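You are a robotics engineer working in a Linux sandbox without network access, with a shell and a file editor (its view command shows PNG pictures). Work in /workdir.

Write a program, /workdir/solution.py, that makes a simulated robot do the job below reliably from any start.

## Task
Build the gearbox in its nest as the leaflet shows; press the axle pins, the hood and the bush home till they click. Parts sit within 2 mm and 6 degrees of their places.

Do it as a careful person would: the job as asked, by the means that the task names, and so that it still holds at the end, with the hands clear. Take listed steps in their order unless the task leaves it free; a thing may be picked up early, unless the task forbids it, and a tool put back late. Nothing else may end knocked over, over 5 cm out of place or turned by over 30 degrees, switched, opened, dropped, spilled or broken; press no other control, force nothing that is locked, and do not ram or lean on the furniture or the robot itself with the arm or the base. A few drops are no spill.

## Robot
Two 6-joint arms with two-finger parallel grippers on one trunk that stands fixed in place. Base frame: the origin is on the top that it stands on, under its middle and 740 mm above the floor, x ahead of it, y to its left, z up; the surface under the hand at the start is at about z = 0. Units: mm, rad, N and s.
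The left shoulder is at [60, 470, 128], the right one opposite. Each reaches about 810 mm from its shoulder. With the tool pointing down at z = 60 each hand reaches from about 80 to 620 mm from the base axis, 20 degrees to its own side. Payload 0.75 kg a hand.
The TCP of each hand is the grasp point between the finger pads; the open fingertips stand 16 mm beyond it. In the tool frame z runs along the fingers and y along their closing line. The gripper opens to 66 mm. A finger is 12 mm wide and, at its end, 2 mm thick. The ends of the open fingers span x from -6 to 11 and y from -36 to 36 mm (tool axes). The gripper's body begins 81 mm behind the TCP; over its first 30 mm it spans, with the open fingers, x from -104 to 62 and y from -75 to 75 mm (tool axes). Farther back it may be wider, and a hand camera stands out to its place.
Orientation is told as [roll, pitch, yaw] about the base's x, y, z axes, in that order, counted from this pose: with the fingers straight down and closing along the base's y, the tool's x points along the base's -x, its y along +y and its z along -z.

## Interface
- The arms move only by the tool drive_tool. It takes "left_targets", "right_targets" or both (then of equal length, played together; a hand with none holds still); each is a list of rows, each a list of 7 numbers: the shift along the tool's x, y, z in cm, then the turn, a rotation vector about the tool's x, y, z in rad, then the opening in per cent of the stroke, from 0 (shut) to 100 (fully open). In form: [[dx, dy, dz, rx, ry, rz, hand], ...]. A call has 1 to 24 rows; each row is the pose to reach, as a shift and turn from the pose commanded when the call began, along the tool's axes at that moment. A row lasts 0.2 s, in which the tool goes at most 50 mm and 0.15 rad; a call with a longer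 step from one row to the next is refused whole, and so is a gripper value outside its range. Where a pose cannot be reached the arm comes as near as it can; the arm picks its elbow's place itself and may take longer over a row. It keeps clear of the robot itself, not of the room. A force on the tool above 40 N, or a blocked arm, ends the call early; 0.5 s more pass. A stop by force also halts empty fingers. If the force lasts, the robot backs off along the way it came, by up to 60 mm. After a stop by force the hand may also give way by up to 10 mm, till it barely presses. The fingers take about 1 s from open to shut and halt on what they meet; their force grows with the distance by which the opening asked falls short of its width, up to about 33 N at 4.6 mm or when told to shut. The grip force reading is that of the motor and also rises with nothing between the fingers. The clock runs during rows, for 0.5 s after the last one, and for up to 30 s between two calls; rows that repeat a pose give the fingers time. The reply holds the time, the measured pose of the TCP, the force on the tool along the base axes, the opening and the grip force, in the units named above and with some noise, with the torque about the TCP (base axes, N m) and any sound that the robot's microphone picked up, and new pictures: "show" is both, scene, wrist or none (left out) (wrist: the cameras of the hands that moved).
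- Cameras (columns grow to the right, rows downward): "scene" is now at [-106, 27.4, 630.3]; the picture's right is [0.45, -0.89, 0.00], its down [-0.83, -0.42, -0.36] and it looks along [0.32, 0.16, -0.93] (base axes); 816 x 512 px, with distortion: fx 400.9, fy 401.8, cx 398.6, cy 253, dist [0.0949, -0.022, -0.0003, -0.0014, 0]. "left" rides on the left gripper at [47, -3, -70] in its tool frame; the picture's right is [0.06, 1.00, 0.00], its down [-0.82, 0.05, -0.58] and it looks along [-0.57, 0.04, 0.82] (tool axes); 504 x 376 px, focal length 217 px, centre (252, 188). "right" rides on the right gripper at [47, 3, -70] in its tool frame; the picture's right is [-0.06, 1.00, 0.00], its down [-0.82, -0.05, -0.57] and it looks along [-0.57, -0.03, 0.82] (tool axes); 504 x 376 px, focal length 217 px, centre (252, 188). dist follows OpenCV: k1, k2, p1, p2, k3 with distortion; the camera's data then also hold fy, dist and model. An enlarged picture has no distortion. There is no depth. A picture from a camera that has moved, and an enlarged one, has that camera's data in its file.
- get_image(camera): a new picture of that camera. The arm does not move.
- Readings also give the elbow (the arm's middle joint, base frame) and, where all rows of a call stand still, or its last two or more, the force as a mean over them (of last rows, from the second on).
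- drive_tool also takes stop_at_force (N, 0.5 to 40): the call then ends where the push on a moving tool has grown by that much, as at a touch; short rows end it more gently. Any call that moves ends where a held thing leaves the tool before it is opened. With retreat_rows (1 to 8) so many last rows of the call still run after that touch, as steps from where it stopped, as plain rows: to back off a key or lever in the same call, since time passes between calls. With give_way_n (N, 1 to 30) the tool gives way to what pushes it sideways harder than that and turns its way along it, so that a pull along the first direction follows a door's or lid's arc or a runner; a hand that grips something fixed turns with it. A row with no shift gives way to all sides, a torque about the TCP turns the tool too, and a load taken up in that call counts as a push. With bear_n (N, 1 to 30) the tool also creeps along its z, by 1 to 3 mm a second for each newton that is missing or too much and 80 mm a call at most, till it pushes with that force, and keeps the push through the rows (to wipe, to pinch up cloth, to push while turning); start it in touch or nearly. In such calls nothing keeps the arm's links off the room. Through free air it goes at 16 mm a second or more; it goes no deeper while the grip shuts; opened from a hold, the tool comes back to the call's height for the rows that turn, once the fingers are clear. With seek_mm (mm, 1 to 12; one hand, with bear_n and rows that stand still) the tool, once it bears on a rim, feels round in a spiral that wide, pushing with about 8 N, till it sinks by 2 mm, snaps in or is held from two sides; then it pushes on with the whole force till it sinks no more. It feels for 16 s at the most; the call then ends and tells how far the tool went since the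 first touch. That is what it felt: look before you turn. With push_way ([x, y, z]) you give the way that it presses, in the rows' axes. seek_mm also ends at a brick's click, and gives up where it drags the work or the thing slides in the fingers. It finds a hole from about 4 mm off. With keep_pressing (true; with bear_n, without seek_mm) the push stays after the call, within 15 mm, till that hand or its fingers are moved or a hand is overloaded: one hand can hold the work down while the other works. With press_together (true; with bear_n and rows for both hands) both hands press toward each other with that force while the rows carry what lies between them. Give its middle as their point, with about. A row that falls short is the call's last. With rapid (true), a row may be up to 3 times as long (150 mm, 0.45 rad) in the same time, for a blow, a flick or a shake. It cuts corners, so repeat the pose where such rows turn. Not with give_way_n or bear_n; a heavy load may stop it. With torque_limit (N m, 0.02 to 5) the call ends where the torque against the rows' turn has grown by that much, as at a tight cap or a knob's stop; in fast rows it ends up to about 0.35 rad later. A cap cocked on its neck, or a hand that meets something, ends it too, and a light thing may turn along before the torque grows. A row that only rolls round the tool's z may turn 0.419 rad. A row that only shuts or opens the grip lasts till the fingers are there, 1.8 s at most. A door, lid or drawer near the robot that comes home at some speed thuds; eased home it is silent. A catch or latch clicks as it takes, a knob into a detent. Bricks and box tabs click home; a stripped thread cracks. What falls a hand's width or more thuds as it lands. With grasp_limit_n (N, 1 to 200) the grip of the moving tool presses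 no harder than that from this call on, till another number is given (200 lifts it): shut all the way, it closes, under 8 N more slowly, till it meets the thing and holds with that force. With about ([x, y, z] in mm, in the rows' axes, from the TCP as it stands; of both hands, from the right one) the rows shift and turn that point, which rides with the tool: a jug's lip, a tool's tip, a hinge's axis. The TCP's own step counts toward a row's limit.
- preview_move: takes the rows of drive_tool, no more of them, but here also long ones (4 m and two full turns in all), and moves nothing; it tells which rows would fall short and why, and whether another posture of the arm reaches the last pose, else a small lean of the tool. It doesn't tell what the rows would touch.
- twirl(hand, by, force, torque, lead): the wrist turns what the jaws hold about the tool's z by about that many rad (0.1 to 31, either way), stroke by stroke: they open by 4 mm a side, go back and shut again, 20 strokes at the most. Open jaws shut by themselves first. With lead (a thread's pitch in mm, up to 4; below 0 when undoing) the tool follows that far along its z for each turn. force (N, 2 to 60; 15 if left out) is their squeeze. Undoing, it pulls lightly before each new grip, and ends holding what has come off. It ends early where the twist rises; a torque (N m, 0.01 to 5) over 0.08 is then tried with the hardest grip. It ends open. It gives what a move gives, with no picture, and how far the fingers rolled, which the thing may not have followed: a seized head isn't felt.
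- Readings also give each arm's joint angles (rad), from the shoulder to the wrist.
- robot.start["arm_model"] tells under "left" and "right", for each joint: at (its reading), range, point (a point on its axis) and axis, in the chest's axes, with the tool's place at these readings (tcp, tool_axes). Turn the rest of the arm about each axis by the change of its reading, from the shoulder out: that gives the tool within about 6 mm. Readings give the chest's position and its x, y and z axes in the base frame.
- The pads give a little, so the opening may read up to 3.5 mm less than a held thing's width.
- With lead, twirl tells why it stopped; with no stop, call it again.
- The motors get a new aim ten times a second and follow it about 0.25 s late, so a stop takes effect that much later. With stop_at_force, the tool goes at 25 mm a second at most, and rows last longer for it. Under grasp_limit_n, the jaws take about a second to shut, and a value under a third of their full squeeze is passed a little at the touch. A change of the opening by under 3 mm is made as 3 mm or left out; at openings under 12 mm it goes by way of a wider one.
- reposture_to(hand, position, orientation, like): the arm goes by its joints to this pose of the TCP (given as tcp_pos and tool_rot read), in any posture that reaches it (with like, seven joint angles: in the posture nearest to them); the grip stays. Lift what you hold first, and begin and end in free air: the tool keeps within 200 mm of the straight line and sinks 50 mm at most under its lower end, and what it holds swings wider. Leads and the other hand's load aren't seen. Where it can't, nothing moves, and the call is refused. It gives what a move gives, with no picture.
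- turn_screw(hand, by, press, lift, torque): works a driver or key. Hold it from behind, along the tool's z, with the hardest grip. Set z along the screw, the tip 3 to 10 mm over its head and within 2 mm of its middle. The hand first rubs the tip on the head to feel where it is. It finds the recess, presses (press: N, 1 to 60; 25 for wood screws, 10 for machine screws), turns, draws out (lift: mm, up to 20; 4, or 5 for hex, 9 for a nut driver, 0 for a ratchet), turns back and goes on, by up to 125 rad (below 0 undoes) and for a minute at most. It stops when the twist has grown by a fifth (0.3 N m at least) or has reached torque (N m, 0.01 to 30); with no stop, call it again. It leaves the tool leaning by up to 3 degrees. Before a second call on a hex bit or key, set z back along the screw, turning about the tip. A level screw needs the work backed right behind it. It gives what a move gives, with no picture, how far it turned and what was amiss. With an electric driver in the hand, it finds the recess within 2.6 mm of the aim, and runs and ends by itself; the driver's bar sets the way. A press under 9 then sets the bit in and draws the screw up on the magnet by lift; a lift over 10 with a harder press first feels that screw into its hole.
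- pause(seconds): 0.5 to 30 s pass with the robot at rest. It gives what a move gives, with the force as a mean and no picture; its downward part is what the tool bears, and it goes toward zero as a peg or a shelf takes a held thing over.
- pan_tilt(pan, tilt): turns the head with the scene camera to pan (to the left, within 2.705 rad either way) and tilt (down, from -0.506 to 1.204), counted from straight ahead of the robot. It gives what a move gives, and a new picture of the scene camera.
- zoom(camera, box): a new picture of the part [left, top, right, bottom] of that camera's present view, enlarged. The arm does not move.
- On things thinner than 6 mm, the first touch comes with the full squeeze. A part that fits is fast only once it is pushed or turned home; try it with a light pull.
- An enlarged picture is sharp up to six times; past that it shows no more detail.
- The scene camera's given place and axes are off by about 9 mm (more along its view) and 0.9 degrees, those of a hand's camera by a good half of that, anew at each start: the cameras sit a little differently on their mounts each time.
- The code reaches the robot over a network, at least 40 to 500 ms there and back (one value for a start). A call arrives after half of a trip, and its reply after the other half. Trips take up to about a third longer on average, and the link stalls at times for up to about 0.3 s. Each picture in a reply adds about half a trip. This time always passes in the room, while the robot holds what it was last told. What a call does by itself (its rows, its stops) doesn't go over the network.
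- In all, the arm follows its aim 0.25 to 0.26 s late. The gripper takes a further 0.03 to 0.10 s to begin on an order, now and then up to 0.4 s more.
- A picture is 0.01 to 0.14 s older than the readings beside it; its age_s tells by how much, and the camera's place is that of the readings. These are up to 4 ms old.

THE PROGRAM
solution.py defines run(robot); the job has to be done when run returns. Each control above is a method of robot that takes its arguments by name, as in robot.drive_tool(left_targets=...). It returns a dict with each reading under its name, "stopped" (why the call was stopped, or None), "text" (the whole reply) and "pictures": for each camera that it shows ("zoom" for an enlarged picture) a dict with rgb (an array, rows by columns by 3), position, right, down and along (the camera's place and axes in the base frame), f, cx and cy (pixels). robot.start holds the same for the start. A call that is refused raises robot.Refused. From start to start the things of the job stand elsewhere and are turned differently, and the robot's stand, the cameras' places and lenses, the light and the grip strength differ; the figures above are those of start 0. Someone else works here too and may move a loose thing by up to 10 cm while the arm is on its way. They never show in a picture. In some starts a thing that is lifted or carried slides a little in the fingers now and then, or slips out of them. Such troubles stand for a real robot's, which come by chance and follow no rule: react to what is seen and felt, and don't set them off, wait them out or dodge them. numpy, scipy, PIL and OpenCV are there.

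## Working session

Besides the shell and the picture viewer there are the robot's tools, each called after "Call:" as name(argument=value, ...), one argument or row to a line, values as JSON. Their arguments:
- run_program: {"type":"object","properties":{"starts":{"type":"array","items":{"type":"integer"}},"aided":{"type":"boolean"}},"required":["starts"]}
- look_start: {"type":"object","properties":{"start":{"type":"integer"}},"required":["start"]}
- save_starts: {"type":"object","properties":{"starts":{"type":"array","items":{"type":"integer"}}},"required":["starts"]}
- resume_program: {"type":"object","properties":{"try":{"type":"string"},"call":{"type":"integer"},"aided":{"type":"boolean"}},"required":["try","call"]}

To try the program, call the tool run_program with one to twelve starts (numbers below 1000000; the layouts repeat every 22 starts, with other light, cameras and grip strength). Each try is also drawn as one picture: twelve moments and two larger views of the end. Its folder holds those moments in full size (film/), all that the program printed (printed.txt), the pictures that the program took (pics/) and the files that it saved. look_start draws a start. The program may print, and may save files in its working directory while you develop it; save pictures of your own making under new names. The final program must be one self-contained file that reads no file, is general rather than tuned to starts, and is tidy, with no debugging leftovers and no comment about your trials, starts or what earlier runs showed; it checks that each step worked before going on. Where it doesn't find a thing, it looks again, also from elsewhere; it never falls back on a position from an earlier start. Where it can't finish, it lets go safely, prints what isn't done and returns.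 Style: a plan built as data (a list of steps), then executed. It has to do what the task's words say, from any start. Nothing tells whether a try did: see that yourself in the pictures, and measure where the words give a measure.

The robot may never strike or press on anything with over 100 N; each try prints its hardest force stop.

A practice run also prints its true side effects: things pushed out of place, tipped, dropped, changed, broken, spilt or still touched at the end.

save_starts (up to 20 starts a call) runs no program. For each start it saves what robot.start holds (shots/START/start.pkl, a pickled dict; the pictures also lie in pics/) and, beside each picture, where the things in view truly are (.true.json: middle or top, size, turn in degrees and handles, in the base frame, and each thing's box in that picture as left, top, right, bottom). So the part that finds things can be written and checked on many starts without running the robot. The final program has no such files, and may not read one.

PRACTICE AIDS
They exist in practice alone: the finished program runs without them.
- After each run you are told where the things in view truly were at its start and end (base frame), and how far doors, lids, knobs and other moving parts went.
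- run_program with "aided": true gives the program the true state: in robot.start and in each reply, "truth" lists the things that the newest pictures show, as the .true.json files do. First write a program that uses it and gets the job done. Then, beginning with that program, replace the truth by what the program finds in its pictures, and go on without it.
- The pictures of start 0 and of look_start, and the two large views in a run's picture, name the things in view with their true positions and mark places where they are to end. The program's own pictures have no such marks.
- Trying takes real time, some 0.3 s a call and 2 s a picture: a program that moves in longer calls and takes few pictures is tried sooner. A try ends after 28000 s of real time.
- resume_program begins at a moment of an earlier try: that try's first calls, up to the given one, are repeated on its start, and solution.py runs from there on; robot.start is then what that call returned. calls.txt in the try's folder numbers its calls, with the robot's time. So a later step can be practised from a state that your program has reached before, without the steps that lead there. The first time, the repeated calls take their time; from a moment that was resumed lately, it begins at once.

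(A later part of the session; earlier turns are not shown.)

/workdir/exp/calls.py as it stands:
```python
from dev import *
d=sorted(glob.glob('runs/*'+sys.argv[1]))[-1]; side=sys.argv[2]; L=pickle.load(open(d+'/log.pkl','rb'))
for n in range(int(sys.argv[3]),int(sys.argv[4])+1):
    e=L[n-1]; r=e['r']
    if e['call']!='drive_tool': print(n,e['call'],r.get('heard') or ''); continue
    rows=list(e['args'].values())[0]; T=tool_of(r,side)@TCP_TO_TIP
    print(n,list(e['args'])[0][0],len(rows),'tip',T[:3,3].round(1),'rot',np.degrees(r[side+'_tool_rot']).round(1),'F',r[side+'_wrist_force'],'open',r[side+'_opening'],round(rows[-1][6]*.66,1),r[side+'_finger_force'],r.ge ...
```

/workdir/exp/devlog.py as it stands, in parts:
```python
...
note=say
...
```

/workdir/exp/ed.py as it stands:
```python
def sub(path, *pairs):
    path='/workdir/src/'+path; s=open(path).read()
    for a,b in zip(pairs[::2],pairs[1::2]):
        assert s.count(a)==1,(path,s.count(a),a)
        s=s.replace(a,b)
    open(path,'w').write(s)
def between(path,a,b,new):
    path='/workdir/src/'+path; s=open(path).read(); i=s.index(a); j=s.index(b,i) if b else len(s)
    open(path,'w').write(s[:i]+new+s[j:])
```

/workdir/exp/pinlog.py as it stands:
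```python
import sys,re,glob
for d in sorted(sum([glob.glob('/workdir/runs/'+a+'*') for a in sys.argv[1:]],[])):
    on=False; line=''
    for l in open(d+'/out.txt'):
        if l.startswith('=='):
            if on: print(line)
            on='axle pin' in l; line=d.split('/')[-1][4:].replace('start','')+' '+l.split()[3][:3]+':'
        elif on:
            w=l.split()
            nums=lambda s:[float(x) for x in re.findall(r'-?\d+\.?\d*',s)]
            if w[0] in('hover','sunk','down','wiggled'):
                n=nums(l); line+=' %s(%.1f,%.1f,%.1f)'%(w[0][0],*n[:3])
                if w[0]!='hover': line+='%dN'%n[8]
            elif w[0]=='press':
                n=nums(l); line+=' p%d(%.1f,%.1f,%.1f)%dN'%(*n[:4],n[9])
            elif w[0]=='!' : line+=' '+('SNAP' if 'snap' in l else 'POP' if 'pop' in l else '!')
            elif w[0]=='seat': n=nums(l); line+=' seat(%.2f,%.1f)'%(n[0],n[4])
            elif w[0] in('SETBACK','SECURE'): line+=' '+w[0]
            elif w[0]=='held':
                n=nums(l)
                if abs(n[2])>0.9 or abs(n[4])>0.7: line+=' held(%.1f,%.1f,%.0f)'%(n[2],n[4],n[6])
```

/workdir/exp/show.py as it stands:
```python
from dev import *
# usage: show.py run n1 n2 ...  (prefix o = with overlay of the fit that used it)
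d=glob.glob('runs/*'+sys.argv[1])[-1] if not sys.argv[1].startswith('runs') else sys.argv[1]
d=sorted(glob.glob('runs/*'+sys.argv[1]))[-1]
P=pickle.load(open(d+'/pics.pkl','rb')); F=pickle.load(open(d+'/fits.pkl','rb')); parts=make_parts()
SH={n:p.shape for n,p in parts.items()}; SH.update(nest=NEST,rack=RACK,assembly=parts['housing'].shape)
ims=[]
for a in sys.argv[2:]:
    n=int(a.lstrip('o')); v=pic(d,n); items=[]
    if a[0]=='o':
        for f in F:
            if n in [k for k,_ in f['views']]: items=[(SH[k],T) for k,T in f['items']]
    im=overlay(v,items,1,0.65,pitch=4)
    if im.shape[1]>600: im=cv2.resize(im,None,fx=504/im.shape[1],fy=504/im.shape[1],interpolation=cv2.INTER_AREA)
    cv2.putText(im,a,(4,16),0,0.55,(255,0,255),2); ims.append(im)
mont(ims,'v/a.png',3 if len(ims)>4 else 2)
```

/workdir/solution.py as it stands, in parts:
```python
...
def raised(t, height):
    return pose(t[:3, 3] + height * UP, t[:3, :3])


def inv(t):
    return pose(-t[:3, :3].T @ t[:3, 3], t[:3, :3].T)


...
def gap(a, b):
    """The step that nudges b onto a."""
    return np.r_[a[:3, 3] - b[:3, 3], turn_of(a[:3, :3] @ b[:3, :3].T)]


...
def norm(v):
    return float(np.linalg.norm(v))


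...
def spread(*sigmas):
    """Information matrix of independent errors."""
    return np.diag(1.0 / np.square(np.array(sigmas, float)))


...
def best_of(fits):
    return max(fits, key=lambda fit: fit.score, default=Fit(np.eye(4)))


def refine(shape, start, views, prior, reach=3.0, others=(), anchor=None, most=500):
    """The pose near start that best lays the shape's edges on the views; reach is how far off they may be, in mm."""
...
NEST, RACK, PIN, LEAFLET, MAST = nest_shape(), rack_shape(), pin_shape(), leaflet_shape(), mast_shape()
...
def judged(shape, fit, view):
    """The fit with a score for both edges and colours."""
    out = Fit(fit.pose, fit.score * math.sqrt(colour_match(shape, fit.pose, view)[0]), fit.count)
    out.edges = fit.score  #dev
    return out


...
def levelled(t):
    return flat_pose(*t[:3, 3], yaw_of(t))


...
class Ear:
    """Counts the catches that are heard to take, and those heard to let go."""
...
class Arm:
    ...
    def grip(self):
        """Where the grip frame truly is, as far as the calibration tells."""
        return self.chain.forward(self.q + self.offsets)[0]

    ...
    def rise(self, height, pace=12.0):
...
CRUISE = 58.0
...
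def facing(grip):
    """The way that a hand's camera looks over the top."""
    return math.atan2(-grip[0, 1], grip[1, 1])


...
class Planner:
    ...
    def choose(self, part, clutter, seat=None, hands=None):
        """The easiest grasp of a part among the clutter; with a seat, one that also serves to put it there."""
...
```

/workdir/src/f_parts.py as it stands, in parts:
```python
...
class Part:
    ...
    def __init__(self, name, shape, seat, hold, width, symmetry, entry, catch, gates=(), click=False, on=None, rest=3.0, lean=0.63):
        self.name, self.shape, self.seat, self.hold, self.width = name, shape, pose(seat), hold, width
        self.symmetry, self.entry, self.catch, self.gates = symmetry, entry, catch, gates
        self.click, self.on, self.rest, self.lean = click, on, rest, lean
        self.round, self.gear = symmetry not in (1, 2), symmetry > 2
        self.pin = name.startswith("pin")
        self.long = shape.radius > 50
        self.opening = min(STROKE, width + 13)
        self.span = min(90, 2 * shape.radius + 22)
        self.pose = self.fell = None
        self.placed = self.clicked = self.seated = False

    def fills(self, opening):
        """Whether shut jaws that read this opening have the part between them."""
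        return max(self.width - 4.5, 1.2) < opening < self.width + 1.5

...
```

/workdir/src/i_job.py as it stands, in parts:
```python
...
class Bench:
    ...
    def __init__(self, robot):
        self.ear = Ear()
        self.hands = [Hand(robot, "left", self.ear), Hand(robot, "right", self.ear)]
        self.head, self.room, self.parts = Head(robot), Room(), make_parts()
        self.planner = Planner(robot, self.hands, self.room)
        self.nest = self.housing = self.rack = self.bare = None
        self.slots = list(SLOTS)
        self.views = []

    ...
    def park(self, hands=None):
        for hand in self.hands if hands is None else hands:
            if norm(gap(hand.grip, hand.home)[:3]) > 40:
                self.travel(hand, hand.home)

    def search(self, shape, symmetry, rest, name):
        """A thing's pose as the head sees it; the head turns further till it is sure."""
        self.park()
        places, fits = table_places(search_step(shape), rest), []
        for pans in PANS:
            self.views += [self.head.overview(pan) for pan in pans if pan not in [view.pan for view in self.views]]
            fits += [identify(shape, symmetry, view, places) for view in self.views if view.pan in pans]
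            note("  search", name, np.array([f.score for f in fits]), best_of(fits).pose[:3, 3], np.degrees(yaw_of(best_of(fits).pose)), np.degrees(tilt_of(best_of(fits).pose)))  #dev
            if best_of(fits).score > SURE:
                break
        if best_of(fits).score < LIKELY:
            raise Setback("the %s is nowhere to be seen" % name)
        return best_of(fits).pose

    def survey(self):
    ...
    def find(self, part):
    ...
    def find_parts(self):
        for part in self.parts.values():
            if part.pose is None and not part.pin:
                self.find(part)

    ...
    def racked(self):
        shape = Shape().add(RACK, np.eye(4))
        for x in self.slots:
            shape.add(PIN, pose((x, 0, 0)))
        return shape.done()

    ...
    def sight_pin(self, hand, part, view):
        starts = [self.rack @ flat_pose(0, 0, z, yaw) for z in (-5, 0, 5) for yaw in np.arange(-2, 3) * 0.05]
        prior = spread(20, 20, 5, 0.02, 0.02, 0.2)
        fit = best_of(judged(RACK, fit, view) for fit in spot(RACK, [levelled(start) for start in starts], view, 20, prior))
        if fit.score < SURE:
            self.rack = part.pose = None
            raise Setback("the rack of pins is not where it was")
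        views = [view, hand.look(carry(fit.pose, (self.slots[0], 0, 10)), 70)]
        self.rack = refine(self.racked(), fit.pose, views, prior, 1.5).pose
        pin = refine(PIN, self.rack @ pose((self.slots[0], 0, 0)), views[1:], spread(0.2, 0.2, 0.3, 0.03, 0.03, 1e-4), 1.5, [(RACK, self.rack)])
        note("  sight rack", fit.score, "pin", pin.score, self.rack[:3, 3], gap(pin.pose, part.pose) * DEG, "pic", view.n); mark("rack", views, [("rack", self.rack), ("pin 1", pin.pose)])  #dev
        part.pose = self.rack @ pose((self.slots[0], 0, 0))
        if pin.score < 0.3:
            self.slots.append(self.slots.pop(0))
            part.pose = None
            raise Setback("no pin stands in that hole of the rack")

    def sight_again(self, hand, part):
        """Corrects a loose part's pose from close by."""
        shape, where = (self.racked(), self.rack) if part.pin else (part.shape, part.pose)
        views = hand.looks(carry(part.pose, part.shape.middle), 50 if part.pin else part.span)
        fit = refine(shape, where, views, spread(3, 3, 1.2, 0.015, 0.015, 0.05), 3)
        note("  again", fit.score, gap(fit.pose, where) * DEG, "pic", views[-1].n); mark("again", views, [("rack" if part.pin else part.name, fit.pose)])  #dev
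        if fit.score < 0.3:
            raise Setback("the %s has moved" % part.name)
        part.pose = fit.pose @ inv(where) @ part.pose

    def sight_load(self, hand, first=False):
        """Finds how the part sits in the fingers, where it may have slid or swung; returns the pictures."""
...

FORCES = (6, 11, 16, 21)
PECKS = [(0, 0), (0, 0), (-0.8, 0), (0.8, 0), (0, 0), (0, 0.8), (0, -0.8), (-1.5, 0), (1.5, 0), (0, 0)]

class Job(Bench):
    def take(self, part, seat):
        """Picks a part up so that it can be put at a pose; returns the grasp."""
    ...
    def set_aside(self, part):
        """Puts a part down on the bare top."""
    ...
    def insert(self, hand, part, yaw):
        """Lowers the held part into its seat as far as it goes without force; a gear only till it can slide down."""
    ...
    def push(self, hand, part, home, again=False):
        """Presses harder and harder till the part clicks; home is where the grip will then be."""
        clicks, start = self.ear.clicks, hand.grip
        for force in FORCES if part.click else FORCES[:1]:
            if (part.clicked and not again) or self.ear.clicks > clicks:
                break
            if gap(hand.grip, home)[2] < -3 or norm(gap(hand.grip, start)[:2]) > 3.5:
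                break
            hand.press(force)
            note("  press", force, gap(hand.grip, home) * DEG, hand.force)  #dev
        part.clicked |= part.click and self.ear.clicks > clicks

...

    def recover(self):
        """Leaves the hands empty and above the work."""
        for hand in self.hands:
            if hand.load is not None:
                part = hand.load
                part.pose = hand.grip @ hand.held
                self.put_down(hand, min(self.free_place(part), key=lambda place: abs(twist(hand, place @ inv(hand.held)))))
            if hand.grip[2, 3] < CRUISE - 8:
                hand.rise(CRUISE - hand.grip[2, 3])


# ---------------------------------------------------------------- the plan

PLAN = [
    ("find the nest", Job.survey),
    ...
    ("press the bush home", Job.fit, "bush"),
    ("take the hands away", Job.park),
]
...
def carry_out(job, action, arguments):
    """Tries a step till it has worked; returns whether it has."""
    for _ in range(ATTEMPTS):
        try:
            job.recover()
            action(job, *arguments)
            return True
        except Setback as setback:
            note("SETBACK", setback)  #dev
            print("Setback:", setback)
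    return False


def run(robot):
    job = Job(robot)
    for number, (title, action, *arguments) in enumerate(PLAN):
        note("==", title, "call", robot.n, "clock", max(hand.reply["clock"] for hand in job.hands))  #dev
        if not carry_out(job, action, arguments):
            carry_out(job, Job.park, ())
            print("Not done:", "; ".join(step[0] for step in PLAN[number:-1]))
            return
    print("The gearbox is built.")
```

```bash
cd /workdir && cat > /tmp/p.py <<'EOF'
from ed import *
sub('i_job.py',
'''        prior = spread(20, 20, 5, 0.02, 0.02, 0.2)
        fit = best_of(judged(RACK''','''        prior = spread(20, 20, 5, 0.006, 0.006, 0.2)
        fit = best_of(judged(RACK''',
'''        self.rack = refine(self.racked(), fit.pose, views, prior, 1.5).pose
''','''        self.rack = best_of(refine(self.racked(), raised(levelled(fit.pose), z), views, prior, 1.5) for z in (-2, 0, 2)).pose
''',
'''        part.pose = fit.pose @ inv(where) @ part.pose
''','''        part.pose = fit.pose @ inv(where) @ part.pose
        self.rack = fit.pose if part.pin else self.rack
''',
'''        for part in self.parts.values():
            if part.pose is not None and not part.seated:
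                points''','''        self.find_parts()
        for part in self.parts.values():
            if part.pose is not None and not part.seated:
                points''',
'''            if gap(hand.grip, home)[2] < -3 or norm(gap(hand.grip, start)[:2]) > 3.5:
                break
''','''            if gap(hand.grip, home)[2] < -3 or norm(gap(hand.grip, start)[:2]) > 3.5:
                break
            if part.pin and part.fills(hand.opening) and hand.force[2] > PIN_GRIP:
                break
''',
'''FORCES = (6, 11, 16, 21)
''','''FORCES, PIN_GRIP = (6, 11, 16, 21), 17
''',
'''        self.park()
        if part.pose is None:
            self.find(part)
        clutter, seat = self.clutter(part), self.housing @ part.seat
        direct, free = (self.planner.choose(part, clutter, goal) for goal in (seat, None))
        if free is not None and not part.pin and (direct is None or direct.cost > free.cost + 15):
            note("ASIDE", part.name, direct and direct.cost, free.cost)  #dev
            self.set_aside(part)
        grasp = self.take(part, seat)
        hand, clicks = grasp.hand, self.ear.clicks
        self.insert(hand, part, facing(grasp.seat))
''','''        if all(hand.load is not part for hand in self.hands):
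            self.park()
            if part.pose is None:
                self.find(part)
            clutter, seat = self.clutter(part), self.housing @ part.seat
            direct, free = (self.planner.choose(part, clutter, goal) for goal in (seat, None))
            if free is not None and not part.pin and (direct is None or direct.cost > free.cost + 15):
                note("ASIDE", part.name, direct and direct.cost, free.cost)  #dev
                self.set_aside(part)
            part.grasp = self.take(part, seat)
        hand, clicks = part.grasp.hand, self.ear.clicks
        self.insert(hand, part, facing(part.grasp.seat))
''',
'''    def recover(self):
        """Leaves the hands empty and above the work."""
        for hand in self.hands:
            if hand.load is not None:
''','''    def recover(self, giving_up=False):
        """Leaves the hands above the work and empty, but for a pin, which would not stand."""
        for hand in self.hands:
            if hand.load is not None and (giving_up or not hand.load.pin):
''',
'''                hand.rise(CRUISE - hand.grip[2, 3])
''','''                hand.rise(CRUISE - hand.grip[2, 3])

    def withdraw(self):
        self.recover(True)
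        self.park()
''',
'''    ("take the hands away", Job.park),''','''    ("take the hands away", Job.withdraw),''',
'''            carry_out(job, Job.park, ())''','''            carry_out(job, Job.withdraw, ())''',
'''        except Setback as setback:
''','''        except (Setback, job.robot.Refused) as setback:
''',
'''        self.ear = Ear()
''','''        self.robot, self.ear = robot, Ear()
''')
sub('f_parts.py','self.pose = self.fell = None','self.pose = self.fell = self.grasp = None')
EOF
./r /tmp/p.py && ./build exp/devlog.py && python3 -c "import ast;ast.parse(open('solution.py').read())"
```

```text
(no output)
```

Call:
run_program(
  starts=[95,97,98,99,100,102,103,104],
)

```text
start 95: the program ran to its end; ended at 985 s after 720 calls; force stops 1, the hardest at 42 N; side effects: none; picture: runs/028_start95/film.png
truly, at the start (base frame, mm): gear housing middle [307.0, -276.0, 15.0], turned -63.0 degrees; white gear middle [169.0, 196.0, 18.0], turned 116.0 degrees; yellow gear middle [143.0, 250.0, 18.0], turned 116.0 degrees; red gear middle [195.0, 142.0, 18.0], turned 116.0 degrees; output gear middle [47.0, 336.0, 10.0], turned -152.0 degrees; worm motor middle [-13.0, -103.0, 8.0], turned -81.0 degrees; motor driver board middle [201.0, -123.0, 7.0], turned -171.0 degrees; gearbox hood middle [-158.0, 235.0, 10.0], turned 179.0 degrees; output bush middle [183.0, -80.0, 6.0], turned -128.0 degrees; gear parts board middle [128.0, 177.0, 9.0], turned 116.0 degrees; housing parts board middle [65.0, -265.0, 6.0], turned 90.0 degrees
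truly, at the end (base frame, mm): gear housing middle [80.0, -29.0, 23.0], turned 90.0 degrees; output gear middle [80.0, 14.0, 38.0], turned -71.0 degrees; gearbox hood middle [80.0, -29.0, 28.0], turned 90.0 degrees; output bush middle [81.0, 14.0, 42.0], turned -142.0 degrees; gear parts board middle [128.0, 179.0, 9.0], turned 116.0 degrees; housing parts board middle [65.0, -265.0, 6.0], turned 90.0 degrees
The gearbox is built.

start 97: the program ran to its end; ended at 1554 s after 1178 calls; force stops 0; side effects: none; picture: runs/028_start97/film.png
truly, at the start (base frame, mm): gear housing middle [59.0, -207.0, 20.0], turned -24.0 degrees; white gear middle [169.0, 222.0, 18.0], turned 88.0 degrees; yellow gear middle [171.0, 282.0, 18.0], turned 88.0 degrees; red gear middle [167.0, 162.0, 18.0], turned 88.0 degrees; output gear middle [-21.0, 129.0, 10.0], turned -83.0 degrees; worm motor middle [89.0, -338.0, 8.0], turned 43.0 degrees; motor driver board middle [174.0, 83.0, 18.0], turned 2.0 degrees; gearbox hood middle [-46.0, 233.0, 10.0], turned 6.0 degrees; output bush middle [195.0, -198.0, 11.0], turned 46.0 degrees; housing parts board middle [142.0, -175.0, 6.0], turned 99.0 degrees; gear parts board middle [124.0, 224.0, 9.0], turned 88.0 degrees
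truly, at the end (base frame, mm): gear housing middle [130.0, 20.0, 23.0], turned 90.0 degrees; output gear middle [131.0, 63.0, 38.0], turned 4.0 degrees; gearbox hood middle [130.0, 20.0, 28.0], turned 90.0 degrees; output bush middle [131.0, 63.0, 42.0], turned 53.0 degrees; gear parts board middle [127.0, 223.0, 9.0], turned 89.0 degrees; housing parts board middle [142.0, -175.0, 6.0], turned 99.0 degrees
Setback: the right hand was stopped on its way
Setback: the driver board has moved
Setback: the driver board is not where it was
The gearbox is built.

start 98: the program ran to its end; ended at 381 s after 304 calls; force stops 0; side effects: none; picture: runs/028_start98/film.png
truly, at the start (base frame, mm): gear housing middle [321.0, -117.0, 15.0], turned -52.0 degrees; white gear middle [192.0, 281.0, 18.0], turned 116.0 degrees; yellow gear middle [166.0, 335.0, 18.0], turned 116.0 degrees; red gear middle [219.0, 228.0, 18.0], turned 116.0 degrees; output gear middle [130.0, 136.0, 13.0], turned -13.0 degrees; worm motor middle [148.0, -231.0, 13.0], turned 125.0 degrees; motor driver board middle [129.0, 50.0, 15.0], turned -57.0 degrees; gearbox hood middle [-109.0, 253.0, 10.0], turned 66.0 degrees; output bush middle [-22.0, -152.0, 6.0], turned -55.0 degrees; gear parts board middle [152.0, 262.0, 9.0], turned 116.0 degrees; housing parts board middle [113.0, -211.0, 6.0], turned 89.0 degrees
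truly, at the end (base frame, mm): gear housing middle [130.0, 20.0, 23.0], turned 90.0 degrees; white gear middle [192.0, 281.0, 18.0], turned 116.0 degrees; yellow gear middle [165.0, 335.0, 18.0], turned 116.0 degrees; red gear middle [218.0, 227.0, 18.0], turned 116.0 degrees; output gear middle [130.0, 136.0, 13.0], turned -12.0 degrees; worm motor middle [148.0, -231.0, 13.0], turned 125.0 degrees; motor driver board middle [234.0, 5.0, 7.0], turned 0.0 degrees; axle pin middle [122.0, 5.0, 23.0], turned 106.0 degrees; axle pin middle [141.0, -2.0, 13.0], turned 175.0 degrees; axle pin middle [132.0, 23.0, 23.0], turned 101.0 degrees; gearbox hood middle [-109.0, 253.0, 10.0], turned 66.0 degrees; output bush middle [-22.0, -152.0, 6.0], turned -55.0 degrees; gear parts board middle [151.0, 261.0, 9.0], turned 116.0 degrees; housing parts board middle [113.0, -211.0, 6.0], turned 89.0 degrees
Setback: the pin 2 is not in its seat
Setback: no pin is left in the rack
Setback: no pin is left in the rack
Setback: no pin is left in the rack
Setback: no pin is left in the rack
Setback: no pin is left in the rack
Not done: press the third axle pin home; lay the motor into its pocket; set the driver board on its studs; put the white gear on its pin; put the yellow gear on its pin; put the red gear on its pin; put the output gear on its shaft; press the hood home; press the bush home

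start 99: the program ran to its end; ended at 783 s after 689 calls; force stops 0; side effects: none; picture: runs/028_start99/film.png
truly, at the start (base frame, mm): gear housing middle [66.0, -155.0, 20.0], turned 177.0 degrees; white gear middle [227.0, 272.0, 18.0], turned 68.0 degrees; yellow gear middle [249.0, 327.0, 18.0], turned 68.0 degrees; red gear middle [205.0, 216.0, 18.0], turned 68.0 degrees; output gear middle [253.0, 121.0, 10.0], turned 6.0 degrees; worm motor middle [234.0, -17.0, 8.0], turned 49.0 degrees; motor driver board middle [21.0, -283.0, 10.0], turned -148.0 degrees; gearbox hood middle [-17.0, 235.0, 10.0], turned -4.0 degrees; output bush middle [204.0, -385.0, 6.0], turned -171.0 degrees; gear parts board middle [185.0, 289.0, 9.0], turned 68.0 degrees; housing parts board middle [87.0, -188.0, 6.0], turned 81.0 degrees
truly, at the end (base frame, mm): gear housing middle [130.0, 20.0, 23.0], turned 90.0 degrees; output gear middle [131.0, 63.0, 38.0], turned -11.0 degrees; gearbox hood middle [130.0, 20.0, 28.0], turned 90.0 degrees; output bush middle [131.0, 63.0, 42.0], turned 140.0 degrees; gear parts board middle [185.0, 285.0, 9.0], turned 69.0 degrees; housing parts board middle [87.0, -188.0, 6.0], turned 81.0 degrees
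Setback: the housing slipped out of the fingers
Setback: the rack of pins is not where it was
The gearbox is built.

start 100: the program ran to its end; ended at 1100 s after 930 calls; force stops 0; side effects: none; picture: runs/028_start100/film.png
truly, at the start (base frame, mm): gear housing middle [290.0, -105.0, 19.0], turned 80.0 degrees; white gear middle [251.0, 292.0, 18.0], turned 99.0 degrees; yellow gear middle [241.0, 351.0, 18.0], turned 99.0 degrees; red gear middle [261.0, 233.0, 18.0], turned 99.0 degrees; output gear middle [85.0, 92.0, 19.0], turned 21.0 degrees; worm motor middle [338.0, -293.0, 14.0], turned -164.0 degrees; motor driver board middle [118.0, -15.0, 15.0], turned -26.0 degrees; axle pin middle [172.0, 279.0, 17.0], turned 99.0 degrees; gearbox hood middle [-52.0, 221.0, 10.0], turned 164.0 degrees; output bush middle [227.0, 116.0, 6.0], turned 90.0 degrees; housing parts board middle [228.0, -223.0, 6.0], turned 103.0 degrees; gear parts board middle [207.0, 285.0, 9.0], turned 99.0 degrees
truly, at the end (base frame, mm): gear housing middle [130.0, 20.0, 23.0], turned 90.0 degrees; output gear middle [131.0, 62.0, 38.0], turned 101.0 degrees; gearbox hood middle [130.0, 20.0, 28.0], turned 90.0 degrees; output bush middle [131.0, 63.0, 42.0], turned 90.0 degrees; gear parts board middle [207.0, 283.0, 9.0], turned 100.0 degrees; housing parts board middle [228.0, -223.0, 6.0], turned 103.0 degrees
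Setback: the output gear has moved
Setback: the output gear has moved
Setback: the driver board has moved
Setback: the driver board is not where it was
The gearbox is built.

start 102: the program ran to its end; ended at 794 s after 646 calls; force stops 0; side effects: none; picture: runs/028_start102/film.png
truly, at the start (base frame, mm): gear housing middle [28.0, -250.0, 20.0], turned -99.0 degrees; white gear middle [99.0, 221.0, 18.0], turned 72.0 degrees; yellow gear middle [117.0, 278.0, 18.0], turned 72.0 degrees; red gear middle [81.0, 164.0, 18.0], turned 72.0 degrees; output gear middle [222.0, 205.0, 10.0], turned -56.0 degrees; worm motor middle [-36.0, -122.0, 8.0], turned 121.0 degrees; motor driver board middle [263.0, -362.0, 7.0], turned -52.0 degrees; gearbox hood middle [229.0, -69.0, 10.0], turned -177.0 degrees; output bush middle [189.0, -180.0, 6.0], turned -109.0 degrees; housing parts board middle [65.0, -265.0, 6.0], turned 90.0 degrees
truly, at the end (base frame, mm): gear housing middle [80.0, -30.0, 23.0], turned 90.0 degrees; white gear middle [72.0, -45.0, 20.0], turned 68.0 degrees; yellow gear middle [82.0, -27.0, 24.0], turned 139.0 degrees; red gear middle [72.0, -9.0, 29.0], turned 140.0 degrees; output gear middle [81.0, 13.0, 38.0], turned -16.0 degrees; worm motor middle [89.0, -65.0, 19.0], turned 90.0 degrees; motor driver board middle [66.0, -73.0, 23.0], turned 90.0 degrees; axle pin middle [72.0, -45.0, 23.0], turned 105.0 degrees; axle pin middle [82.0, -27.0, 23.0], turned 119.0 degrees; axle pin middle [72.0, -9.0, 23.0], turned 150.0 degrees; gearbox hood middle [80.0, -30.0, 28.0], turned 90.0 degrees; output bush middle [81.0, 13.0, 42.0], turned -142.0 degrees; housing parts board middle [65.0, -265.0, 6.0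], turned 90.0 degrees; gear parts board middle [55.0, 234.0, 9.0], turned 73.0 degrees
The gearbox is built.

start 103: the program ran to its end; ended at 1132 s after 796 calls; force stops 0; side effects: none; picture: runs/028_start103/film.png
truly, at the start (base frame, mm): gear housing middle [10.0, -187.0, 19.0], turned 70.0 degrees; white gear middle [283.0, 233.0, 18.0], turned 73.0 degrees; yellow gear middle [301.0, 290.0, 18.0], turned 73.0 degrees; red gear middle [265.0, 176.0, 18.0], turned 73.0 degrees; output gear middle [74.0, 126.0, 10.0], turned -152.0 degrees; worm motor middle [316.0, -139.0, 8.0], turned -60.0 degrees; motor driver board middle [284.0, -301.0, 7.0], turned -53.0 degrees; gearbox hood middle [-35.0, 200.0, 10.0], turned -66.0 degrees; output bush middle [263.0, -214.0, 6.0], turned 123.0 degrees; gear parts board middle [240.0, 246.0, 9.0], turned 73.0 degrees; housing parts board middle [107.0, -195.0, 6.0], turned 87.0 degrees
truly, at the end (base frame, mm): gear housing middle [130.0, 20.0, 23.0], turned 90.0 degrees; output gear middle [130.0, 63.0, 38.0], turned -144.0 degrees; gearbox hood middle [130.0, 20.0, 28.0], turned 90.0 degrees; output bush middle [131.0, 63.0, 42.0], turned 143.0 degrees; gear parts board middle [239.0, 244.0, 9.0], turned 74.0 degrees; housing parts board middle [107.0, -195.0, 6.0], turned 87.0 degrees
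Setback: the rack of pins is not where it was
Setback: the rack of pins is not where it was
The gearbox is built.

start 104: the program ran to its end; ended at 857 s after 818 calls; force stops 0; side effects: none; picture: runs/028_start104/film.png
truly, at the start (base frame, mm): gear housing middle [275.0, -90.0, 15.0], turned 86.0 degrees; white gear middle [157.0, 222.0, 18.0], turned 86.0 degrees; yellow gear middle [161.0, 282.0, 18.0], turned 86.0 degrees; red gear middle [152.0, 163.0, 18.0], turned 86.0 degrees; output gear middle [-46.0, 242.0, 10.0], turned 140.0 degrees; worm motor middle [300.0, -241.0, 8.0], turned -50.0 degrees; motor driver board middle [126.0, 26.0, 15.0], turned -16.0 degrees; gearbox hood middle [290.0, 105.0, 10.0], turned 136.0 degrees; output bush middle [60.0, -112.0, 11.0], turned -65.0 degrees; gear parts board middle [112.0, 226.0, 9.0], turned 86.0 degrees
truly, at the end (base frame, mm): gear housing middle [130.0, 20.0, 23.0], turned 90.0 degrees; white gear middle [121.0, 4.0, 20.0], turned 69.0 degrees; yellow gear middle [131.0, 22.0, 24.0], turned 66.0 degrees; red gear middle [115.0, 50.0, 26.0], turned 100.0 degrees; worm motor middle [138.0, -15.0, 19.0], turned 90.0 degrees; motor driver board middle [115.0, -25.0, 23.0], turned 90.0 degrees; axle pin middle [122.0, 5.0, 23.0], turned 105.0 degrees; axle pin middle [131.0, 22.0, 23.0], turned 61.0 degrees; axle pin middle [122.0, 40.0, 23.0], turned 90.0 degrees; gearbox hood middle [290.0, 105.0, 10.0], turned 136.0 degrees; output bush middle [60.0, -112.0, 11.0], turned -65.0 degrees; housing parts board middle [82.0, -190.0, 6.0], turned 80.0 degrees
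Setback: the red gear slipped out of the fingers
Setback: the red gear is not where it was
Setback: the red gear is not where it was
Setback: the red gear is not where it was
Setback: the red gear is not where it was
Not done: put the red gear on its pin; put the output gear on its shaft; press the hood home; press the bush home
```

```bash
cd /workdir && python3 exp/pinlog.py 028 && grep -v "settle\|creep\|plan\|again\|search" runs/028_start98/out.txt | cut -c1-150 | sed -n '/== press the second/,/SETBACK/p'
```

```text
100 fir: held(1.3,0.1,0) h(-0.1,-0.3,5.1) s(0.2,-1.2,4.7)10N h(0.2,0.5,3.3) s(0.1,0.4,1.9)6N d(0.1,0.2,1.9)9N SNAP p6(-0.2,-0.1,0.4)13N
100 sec: h(0.4,-0.4,10.6) s(0.3,-0.2,6.3)7N d(0.7,-0.8,4.2)13N p6(1.1,-1.3,4.0)14N SNAP p11(0.8,0.7,-2.2)17N
100 thi: held(1.1,0.1,1) h(0.3,-0.6,14.6) s(0.7,-1.3,13.2)7N h(-0.2,-0.3,14.0) s(-0.3,0.4,12.4)9N h(0.2,0.1,15.6) s(0.1,1.7,9.8)2N d(0.1,1.2,4.8)10N p6(0.4,0.7,3.6)13N SNAP p11(0.3,1.3,-0.5)14N
102 fir: h(0.5,-0.1,5.9) s(0.8,0.5,1.8)8N d(0.8,0.2,1.7)12N SNAP p6(1.7,-0.8,0.2)13N
102 sec: h(0.3,-0.3,10.4) s(0.5,0.3,7.0)4N d(0.5,-0.2,4.8)10N SNAP p6(2.0,-0.5,-0.1)12N
102 thi: h(0.1,0.1,13.6) s(0.3,0.3,10.3)0N d(0.1,-0.2,6.3)4N p6(2.1,-0.2,3.7)11N SNAP p11(2.2,0.2,-0.9)20N
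103 fir: h(-0.1,-0.6,6.1) s(-0.4,0.1,4.2)7N h(-0.1,0.1,4.1) s(0.0,-0.3,3.9)13N h(-0.9,0.0,4.9) s(-0.7,0.9,3.7)11N h(0.0,-1.6,6.0) s(-0.5,-1.3,3.8)8N h(-0.3,-0.2,3.7) s(-0.3,-0.5,3.4)12N h(2.2,-0.8,5.8) s(1.6,-0.8,1.1)2N d(1.6,-1.1,1.0)7N p6(1.6,-1.7,0.8)13N SNAP p11(1.6,-1.6,-0.3)19N
103 sec: h(0.5,-0.7,9.7) s(0.7,-0.6,6.3)6N SNAP d(0.7,-0.7,-0.3)13N
103 thi: SETBACK SETBACK h(0.3,-1.2,14.7) s(1.2,0.2,10.3)4N d(1.3,-0.7,4.6)12N p6(0.8,-1.3,1.5)10N SNAP p11(0.8,-0.7,-0.6)16N
104 fir: held(1.2,0.1,0) h(-0.0,-1.5,4.7) s(0.1,-0.7,3.9)8N h(0.4,-0.3,5.7) s(0.4,0.5,1.3)8N d(0.4,0.3,1.2)12N SNAP p6(0.6,1.3,-0.7)12N
104 sec: h(0.3,-0.7,10.7) s(0.8,-0.2,6.0)8N SNAP d(0.9,-1.3,-0.7)14N
104 thi: held(0.9,0.1,1) h(-0.0,-0.2,14.5) s(0.3,0.9,10.6)2N d(0.4,0.7,4.4)8N p6(0.5,-0.9,3.1)12N SNAP p11(0.7,0.3,-0.8)17N
95 fir: held(-1.2,-0.0,0) h(0.0,-0.3,6.0) s(-0.1,0.1,1.3)3N d(-0.0,-0.4,1.3)5N SNAP p6(0.4,-1.6,0.5)17N
95 sec: held(-1.3,-0.0,1) h(-0.2,0.8,9.0) s(-0.4,-0.1,6.2)5N d(-0.3,-0.6,4.3)12N p6(-0.0,-0.9,3.9)14N p11(0.4,-0.6,1.6)19N SNAP seat(0.68,-0.1) p6(0.5,-0.1,0.4)15N p11(1.3,0.3,0.5)25N p16(1.8,0.5,0.6)31N ! p21(2.5,0.3,-0.1)0N seat(0.75,-0.1) p6(0.8,-1.9,0.1)14N p11(1.5,-1.5,-0.2)20N p16(2.1,-1.6,-0.5)27N p21(3.6,-0.7,-1.1)33N seat(0.66,0.1)
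95 thi: held(-1.2,-0.0,1) h(0.3,-0.4,14.1) s(0.3,0.6,10.6)3N d(0.3,0.6,5.0)8N p6(1.8,-1.0,3.8)13N SNAP p11(1.8,-0.4,0.1)17N
97 fir: held(1.3,0.1,0) h(1.4,-0.9,4.6) s(1.2,-0.8,4.6)10N h(-0.4,-0.2,4.5) s(-0.5,-0.3,4.5)9N h(-0.2,-0.1,6.0) s(-0.2,-0.3,4.4)11N h(-0.1,-1.2,5.5) s(-0.1,-1.1,4.6)7N h(0.4,-1.2,6.1) s(-0.2,0.2,4.2)15N h(1.7,-0.8,6.2) s(1.4,-0.5,4.1)13N h(-0.6,-0.6,5.9) s(0.1,-1.0,4.3)11N h(-0.2,0.6,5.5) s(-0.2,1.6,1.6)7N d(-0.3,1.3,1.5)14N SNAP p6(-0.7,0.8,-0.1)18N
97 sec: held(1.4,0.1,1) h(0.5,-0.7,9.2) s(0.1,-0.5,6.9)6N d(0.1,-0.9,4.0)12N p6(0.5,-0.5,3.4)16N SNAP p11(-0.1,1.3,-2.0)18N
97 thi: held(1.1,3.6,3) h(0.4,-0.8,14.3) s(-0.2,0.2,10.1)0N d(0.0,-0.8,6.1)2N p6(-0.1,-0.4,1.8)9N SNAP p11(-0.4,-0.0,-3.5)17N
98 fir: h(0.2,-0.4,6.2) s(0.3,1.1,1.2)4N d(0.4,0.8,1.1)9N p6(0.9,0.2,1.4)13N SNAP p11(0.7,1.0,-0.4)18N
98 sec: h(0.0,-0.3,10.5) s(-1.0,-0.6,7.5)12N d(-1.0,-2.1,7.1)12N p6(-0.4,-2.2,7.5)16N p11(-0.1,-2.0,7.0)20N seat(0.34,6.0) SETBACK h(0.1,0.0,10.3) s(-0.1,0.1,5.0)3N d(-0.1,-0.1,2.7)11N SNAP p6(0.6,-0.1,-0.4)10N
98 thi: SETBACK SETBACK SETBACK SETBACK SETBACK
99 fir: h(-0.1,-0.9,4.1) s(0.5,-0.6,1.3)11N d(0.5,-1.7,1.1)14N SNAP p6(0.4,-1.6,-0.0)17N
99 sec: h(0.5,-0.1,9.4) s(0.7,-0.1,6.6)7N SNAP d(0.7,-0.1,0.2)14N
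99 thi: SETBACK h(0.1,-0.2,14.6) s(1.0,0.7,10.8)2N d(1.1,-0.4,5.0)9N SNAP p6(0.8,-0.7,-0.4)13N
== press the second axle pin home call 196 clock 261.7
  sight rack 0.89 pin 0.84 [130.14 218.59   2.81] [ 0.16 -0.25 -0.71 -0.22  0.04  0.01] pic 84
  shut 2.6 [ 0.5  -0.19  0.25 -0.   -0.08  0.01]
     other -0.2 [-1.3   0.07  1.46 -0.49 -4.14  0.02]
     other -0.02 [-0.09 -0.   -0.72  0.25  0.58 -0.  ]
     other -0.21 [-1.08  0.05  1.01 -0.66 -4.36  0.01]
  held 0.71 71 [-0.41  0.03 -0.03  0.36  0.9  -0.  ] pic 89
     other -0.21 [-1.25  0.01  2.4   0.02 -4.24 -0.  ]
     other -0.28 [-0.49 -0.02  2.24  0.05 -2.65 -0.  ]
     other -0.39 [ -3.88   0.02   1.39   0.04 -12.28  -0.  ]
  held 0.67 72 [ 0.04 -0.01  0.    0.07  0.14 -0.  ] pic 91
  asm 0.64 875 [ 0.7   0.   -0.11 -0.17  0.38  0.12]
  asm 0.61 893 [ 0.43  0.21  0.65 -0.25  0.67 -0.18]
  hover [ 0.02 -0.27 10.5   0.05 -0.43  0.05] entry 8.8 (0, 0)
  sunk [-1.   -0.55  7.55  0.26 -0.36 -0.07] [-0.8  1.9 12.5]
  down [-0.98 -2.15  7.11 -0.08 -0.4  -0.08] [-0.8  9.9 12.7]
  press 6 [-0.39 -2.24  7.53 -0.3   0.15 -0.26] [ 1.2 -4.  16.6]
  press 11 [-0.1  -2.03  7.04 -0.3   0.15 -0.26] [ 0.3 -3.9 20.8]
  asm 0.61 760 [ 0.34  0.01 -0.06 -0.24  0.32  0.08]
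  seat 0.34 97 [ 0.05  0.09  5.99  0.2  -0.39  0.15] pic 95
SETBACK the pin 2 is not in its seat
```

```bash
cd /workdir && sed -n '/== put the red gear/,$p' runs/028_start104/out.txt | cut -c1-190 | head -50; grep -B12 -A8 "slipped" runs/028_start99/out.txt | cut -c1-170
```

```text
== put the red gear on its pin call 557 clock 663.8
  plan left 0.01 pitch 0.0 shift [0. 0.] twist [-0.35  6.46]
  sight red gear [0.48 0.47 0.46] 0.85 0.68 [154.31 161.78  12.21] 0.2 [ 0.26 -0.64 -0.87 -0.38  1.35 12.62] pic 156
  plan left 0.0 pitch 0.0 shift [0. 0.] twist [-2.76  6.46]
  again 0.85 [-0.1   0.22 -0.02 -0.13  0.01 -0.01] pic 159
      settle [ 0.78 -0.25 -1.32 -0.25  0.05  0.14]
      settle [ 0.74 -1.61 -0.55 -0.19 -0.07  0.29]
      settle [-0.04  0.   -0.57  0.07  0.12 -0.1 ]
  shut 10.5 [ 0.04 -0.21  0.57 -0.2  -0.11  0.1 ]
   ! 576 drive_tool stopped in row 12 (left hand): the held thing left the tool; the commanded pose is now the measured one None []
SETBACK the red gear slipped out of the fingers
  search red gear [0.21 0.24] [125.36  48.32  13.36] 7.22 3.91
  search red gear [0.21 0.24 0.24 0.22] [125.36  48.32  13.36] 7.22 3.91
  search red gear [0.21 0.24 0.24 0.22 0.22 0.26 0.25] [120.14  50.73  14.  ] 5.71 2.05
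  plan left 5.6 pitch 0.0 shift [0. 0.] twist [-17.44   6.46]
  sight red gear [0.21 0.2  0.19] 0.27 0.15 [116.81  48.26   9.47] 26.1 [-3.33 -2.47 -4.53 24.6   9.39 12.12] pic 218
SETBACK the red gear is not where it was
  search red gear [0.23 0.21] [125.47  46.05  11.43] 1.66 3.68
  search red gear [0.23 0.21 0.22 0.23] [125.47  46.05  11.43] 1.66 3.68
  search red gear [0.23 0.21 0.22 0.23 0.22 0.24 0.26] [120.92  49.96   8.84] 4.86 5.63
  plan left 13.01 pitch 0.0 shift [0. 0.] twist [86.55  6.46]
  sight red gear [0.27 0.26 0.26] 0.3 0.21 [124.41  49.94  16.13] 20.99 [ 3.49 -0.02  7.29 14.47 20.41  6.18] pic 278
SETBACK the red gear is not where it was
  search red gear [0.21 0.21] [122.57  49.38  11.97] 9.28 6.57
  search red gear [0.21 0.21 0.25 0.22] [128.24  51.29  11.25] 3.7 1.58
  search red gear [0.21 0.21 0.25 0.22 0.2  0.25 0.24] [122.59  49.96  11.86] 0.93 5.0
  plan left 4.94 pitch 12.03 shift [0. 0.] twist [-22.6    6.46]
  sight red gear [0.2  0.18 0.18] 0.29 0.15 [105.88  27.31 -12.61] 11.34 [-16.71 -22.66 -24.47  -4.49 -15.39  22.3 ] pic 338
SETBACK the red gear is not where it was
  search red gear [0.21 0.21] [121.53  51.44  12.51] 0.73 2.41
  search red gear [0.21 0.21 0.26 0.22] [127.43  51.17  13.29] 4.17 2.34
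  search red gear [0.21 0.21 0.26 0.22 0.23 0.25 0.24] [127.43  51.17  13.29] 4.17 2.34
  plan left 0.02 pitch 0.0 shift [0. 0.] twist [-4.98  6.46]
  sight red gear [0.21 0.2  0.19] 0.29 0.16 [120.7   34.85  -1.96] 18.76 [ -6.73 -16.32 -15.24 -17.48  10.32   1.19] pic 398
SETBACK the red gear is not where it was
== end call 818 cpu 109.42
  search red gear [0.45 0.47] [199.48 218.44  10.82] 7.88 0.81
== clear the nest call 53 clock 78.8
== set the housing into the nest call 53 clock 78.8
  plan right 1.14 pitch 0.0 shift [0. 0.] twist [86.27  6.91]
  sight housing [0.53 0.53 0.53] 0.67 0.49 [  57.35 -150.57    4.33] 0.51 [-1.47 -0.09  1.03  0.31  0.69  0.06] pic 41
  plan right 1.13 pitch 0.0 shift [0. 0.] twist [86.07  6.91]
  again 0.71 [0.1  0.14 0.24 0.08 0.14 0.01] pic 44
      settle [-1.56 -0.13 -0.97  0.57 -0.26  0.54]
      settle [-0.78  1.07  1.53  0.54 -0.23 -0.16]
      settle [-0.43 -0.28 -0.14  0.17  0.3  -0.04]
  shut 57.0 [-0.41 -0.36  0.15  0.13  0.31  0.04]
   ! 72 drive_tool stopped in row 5 (right hand): the held thing left the tool; the commanded pose is now the measured one None []
SETBACK the housing slipped out of the fingers
  search housing [0.65 0.61] [  57.92 -147.37    2.6 ] 177.75 2.33
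  plan right 1.16 pitch 0.0 shift [0. 0.] twist [87.34  6.91]
  sight housing [0.54 0.54 0.54] 0.67 0.51 [  56.19 -147.46    4.38] 0.45 [-1.73 -0.09  1.78  0.48  1.87 -0.2 ] pic 64
  plan right 1.14 pitch 0.0 shift [0. 0.] twist [86.86  6.91]
  again 0.7 [ 0.43 -0.    0.09 -0.06  0.19 -0.03] pic 67
      settle [ 0.77  0.78 -2.09  0.5  -0.08  0.2 ]
      settle [-0.12  1.25 -1.19  0.28 -0.06 -0.2 ]
      settle [-0.33 -0.08  0.81 -0.03  0.07 -0.29]
```

```bash
cd /workdir && ./r exp/calls.py 028_start104 left 571 578; ./r exp/calls.py 028_start99 right 68 73; ./r exp/show.py 028_start104 o218 219 o278 279; cp v/a.png v/b.png; ./r exp/show.py 028_start98 o89 o91 o93 94 o95 o101
```

```text
571 zoom 
572 l 4 tip [150.6 166.3  19.8] rot [ -2.3   1.  -70.4] F [0.7, -0.4, -2.8] open 26.2 26.0 0.0  
573 l 3 tip [151.4 164.7  19.7] rot [ -2.2   0.7 -70. ] F [-0.3, -2.8, -1.1] open 26.2 26.0 0.1  
574 l 1 tip [151.5 164.8  19.7] rot [ -2.2   0.7 -70. ] F [0.0, -3.4, 0.9] open 10.5 0.0 32.9  
575 l 5 tip [151.1 164.6  33.4] rot [ -2.1   0.5 -70. ] F [1.3, -3.0, 0.2] open 10.5 0.0 32.9  
576 l 12 tip [120.2  49.6  51.4] rot [ -2.1   2.  -70.3] F [1.4, -4.5, -0.1] open 0.0 0.0 23.6  stopped in row 12 (left hand): the held thing left the tool; the commanded pose is now the measured one
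577 l 3 tip [118.6  51.1  60. ] rot [ -2.5   2.1 -70.3] F [-0.5, -0.6, -0.6] open 0.0 0.0 23.3  
578 l 16 tip [292.8 297.2 206.9] rot [ -3.5   0.8 -30.8] F [1.3, -0.8, 1.8] open 0.0 0.0 23.6  
68 r 3 tip [  61.  -142.5   16.4] rot [  -0.8    2.8 -175.8] F [-0.2, -1.7, -2.6] open 66.1 66.0 0.0  
69 r 5 tip [  60.  -140.6    5.3] rot [  -1.5    3.2 -175.8] F [0.9, 2.1, -3.8] open 66.1 66.0 0.1  
70 r 1 tip [  59.5 -140.8    5.4] rot [  -1.5    3.1 -175.8] F [0.1, 6.5, -0.5] open 57.0 0.0 29.9  
71 r 6 tip [  59.7 -139.7   20.5] rot [  -2.2    3.2 -175.9] F [0.8, 4.6, -0.6] open 57.0 0.0 29.9  
72 r 20 tip [  71.3 -127.9   62.9] rot [ -2.8   2.9 176.1] F [-0.2, -2.4, 0.3] open 0.0 0.0 23.3  stopped in row 5 (right hand): the held thing left the tool; the commanded pose is now the measured one
73 r 20 tip [ 260.4 -262.   173.4] rot [-3.5 -1.8 69. ] F [-5.2, -5.6, -5.4] open 0.0 0.0 23.9  
```

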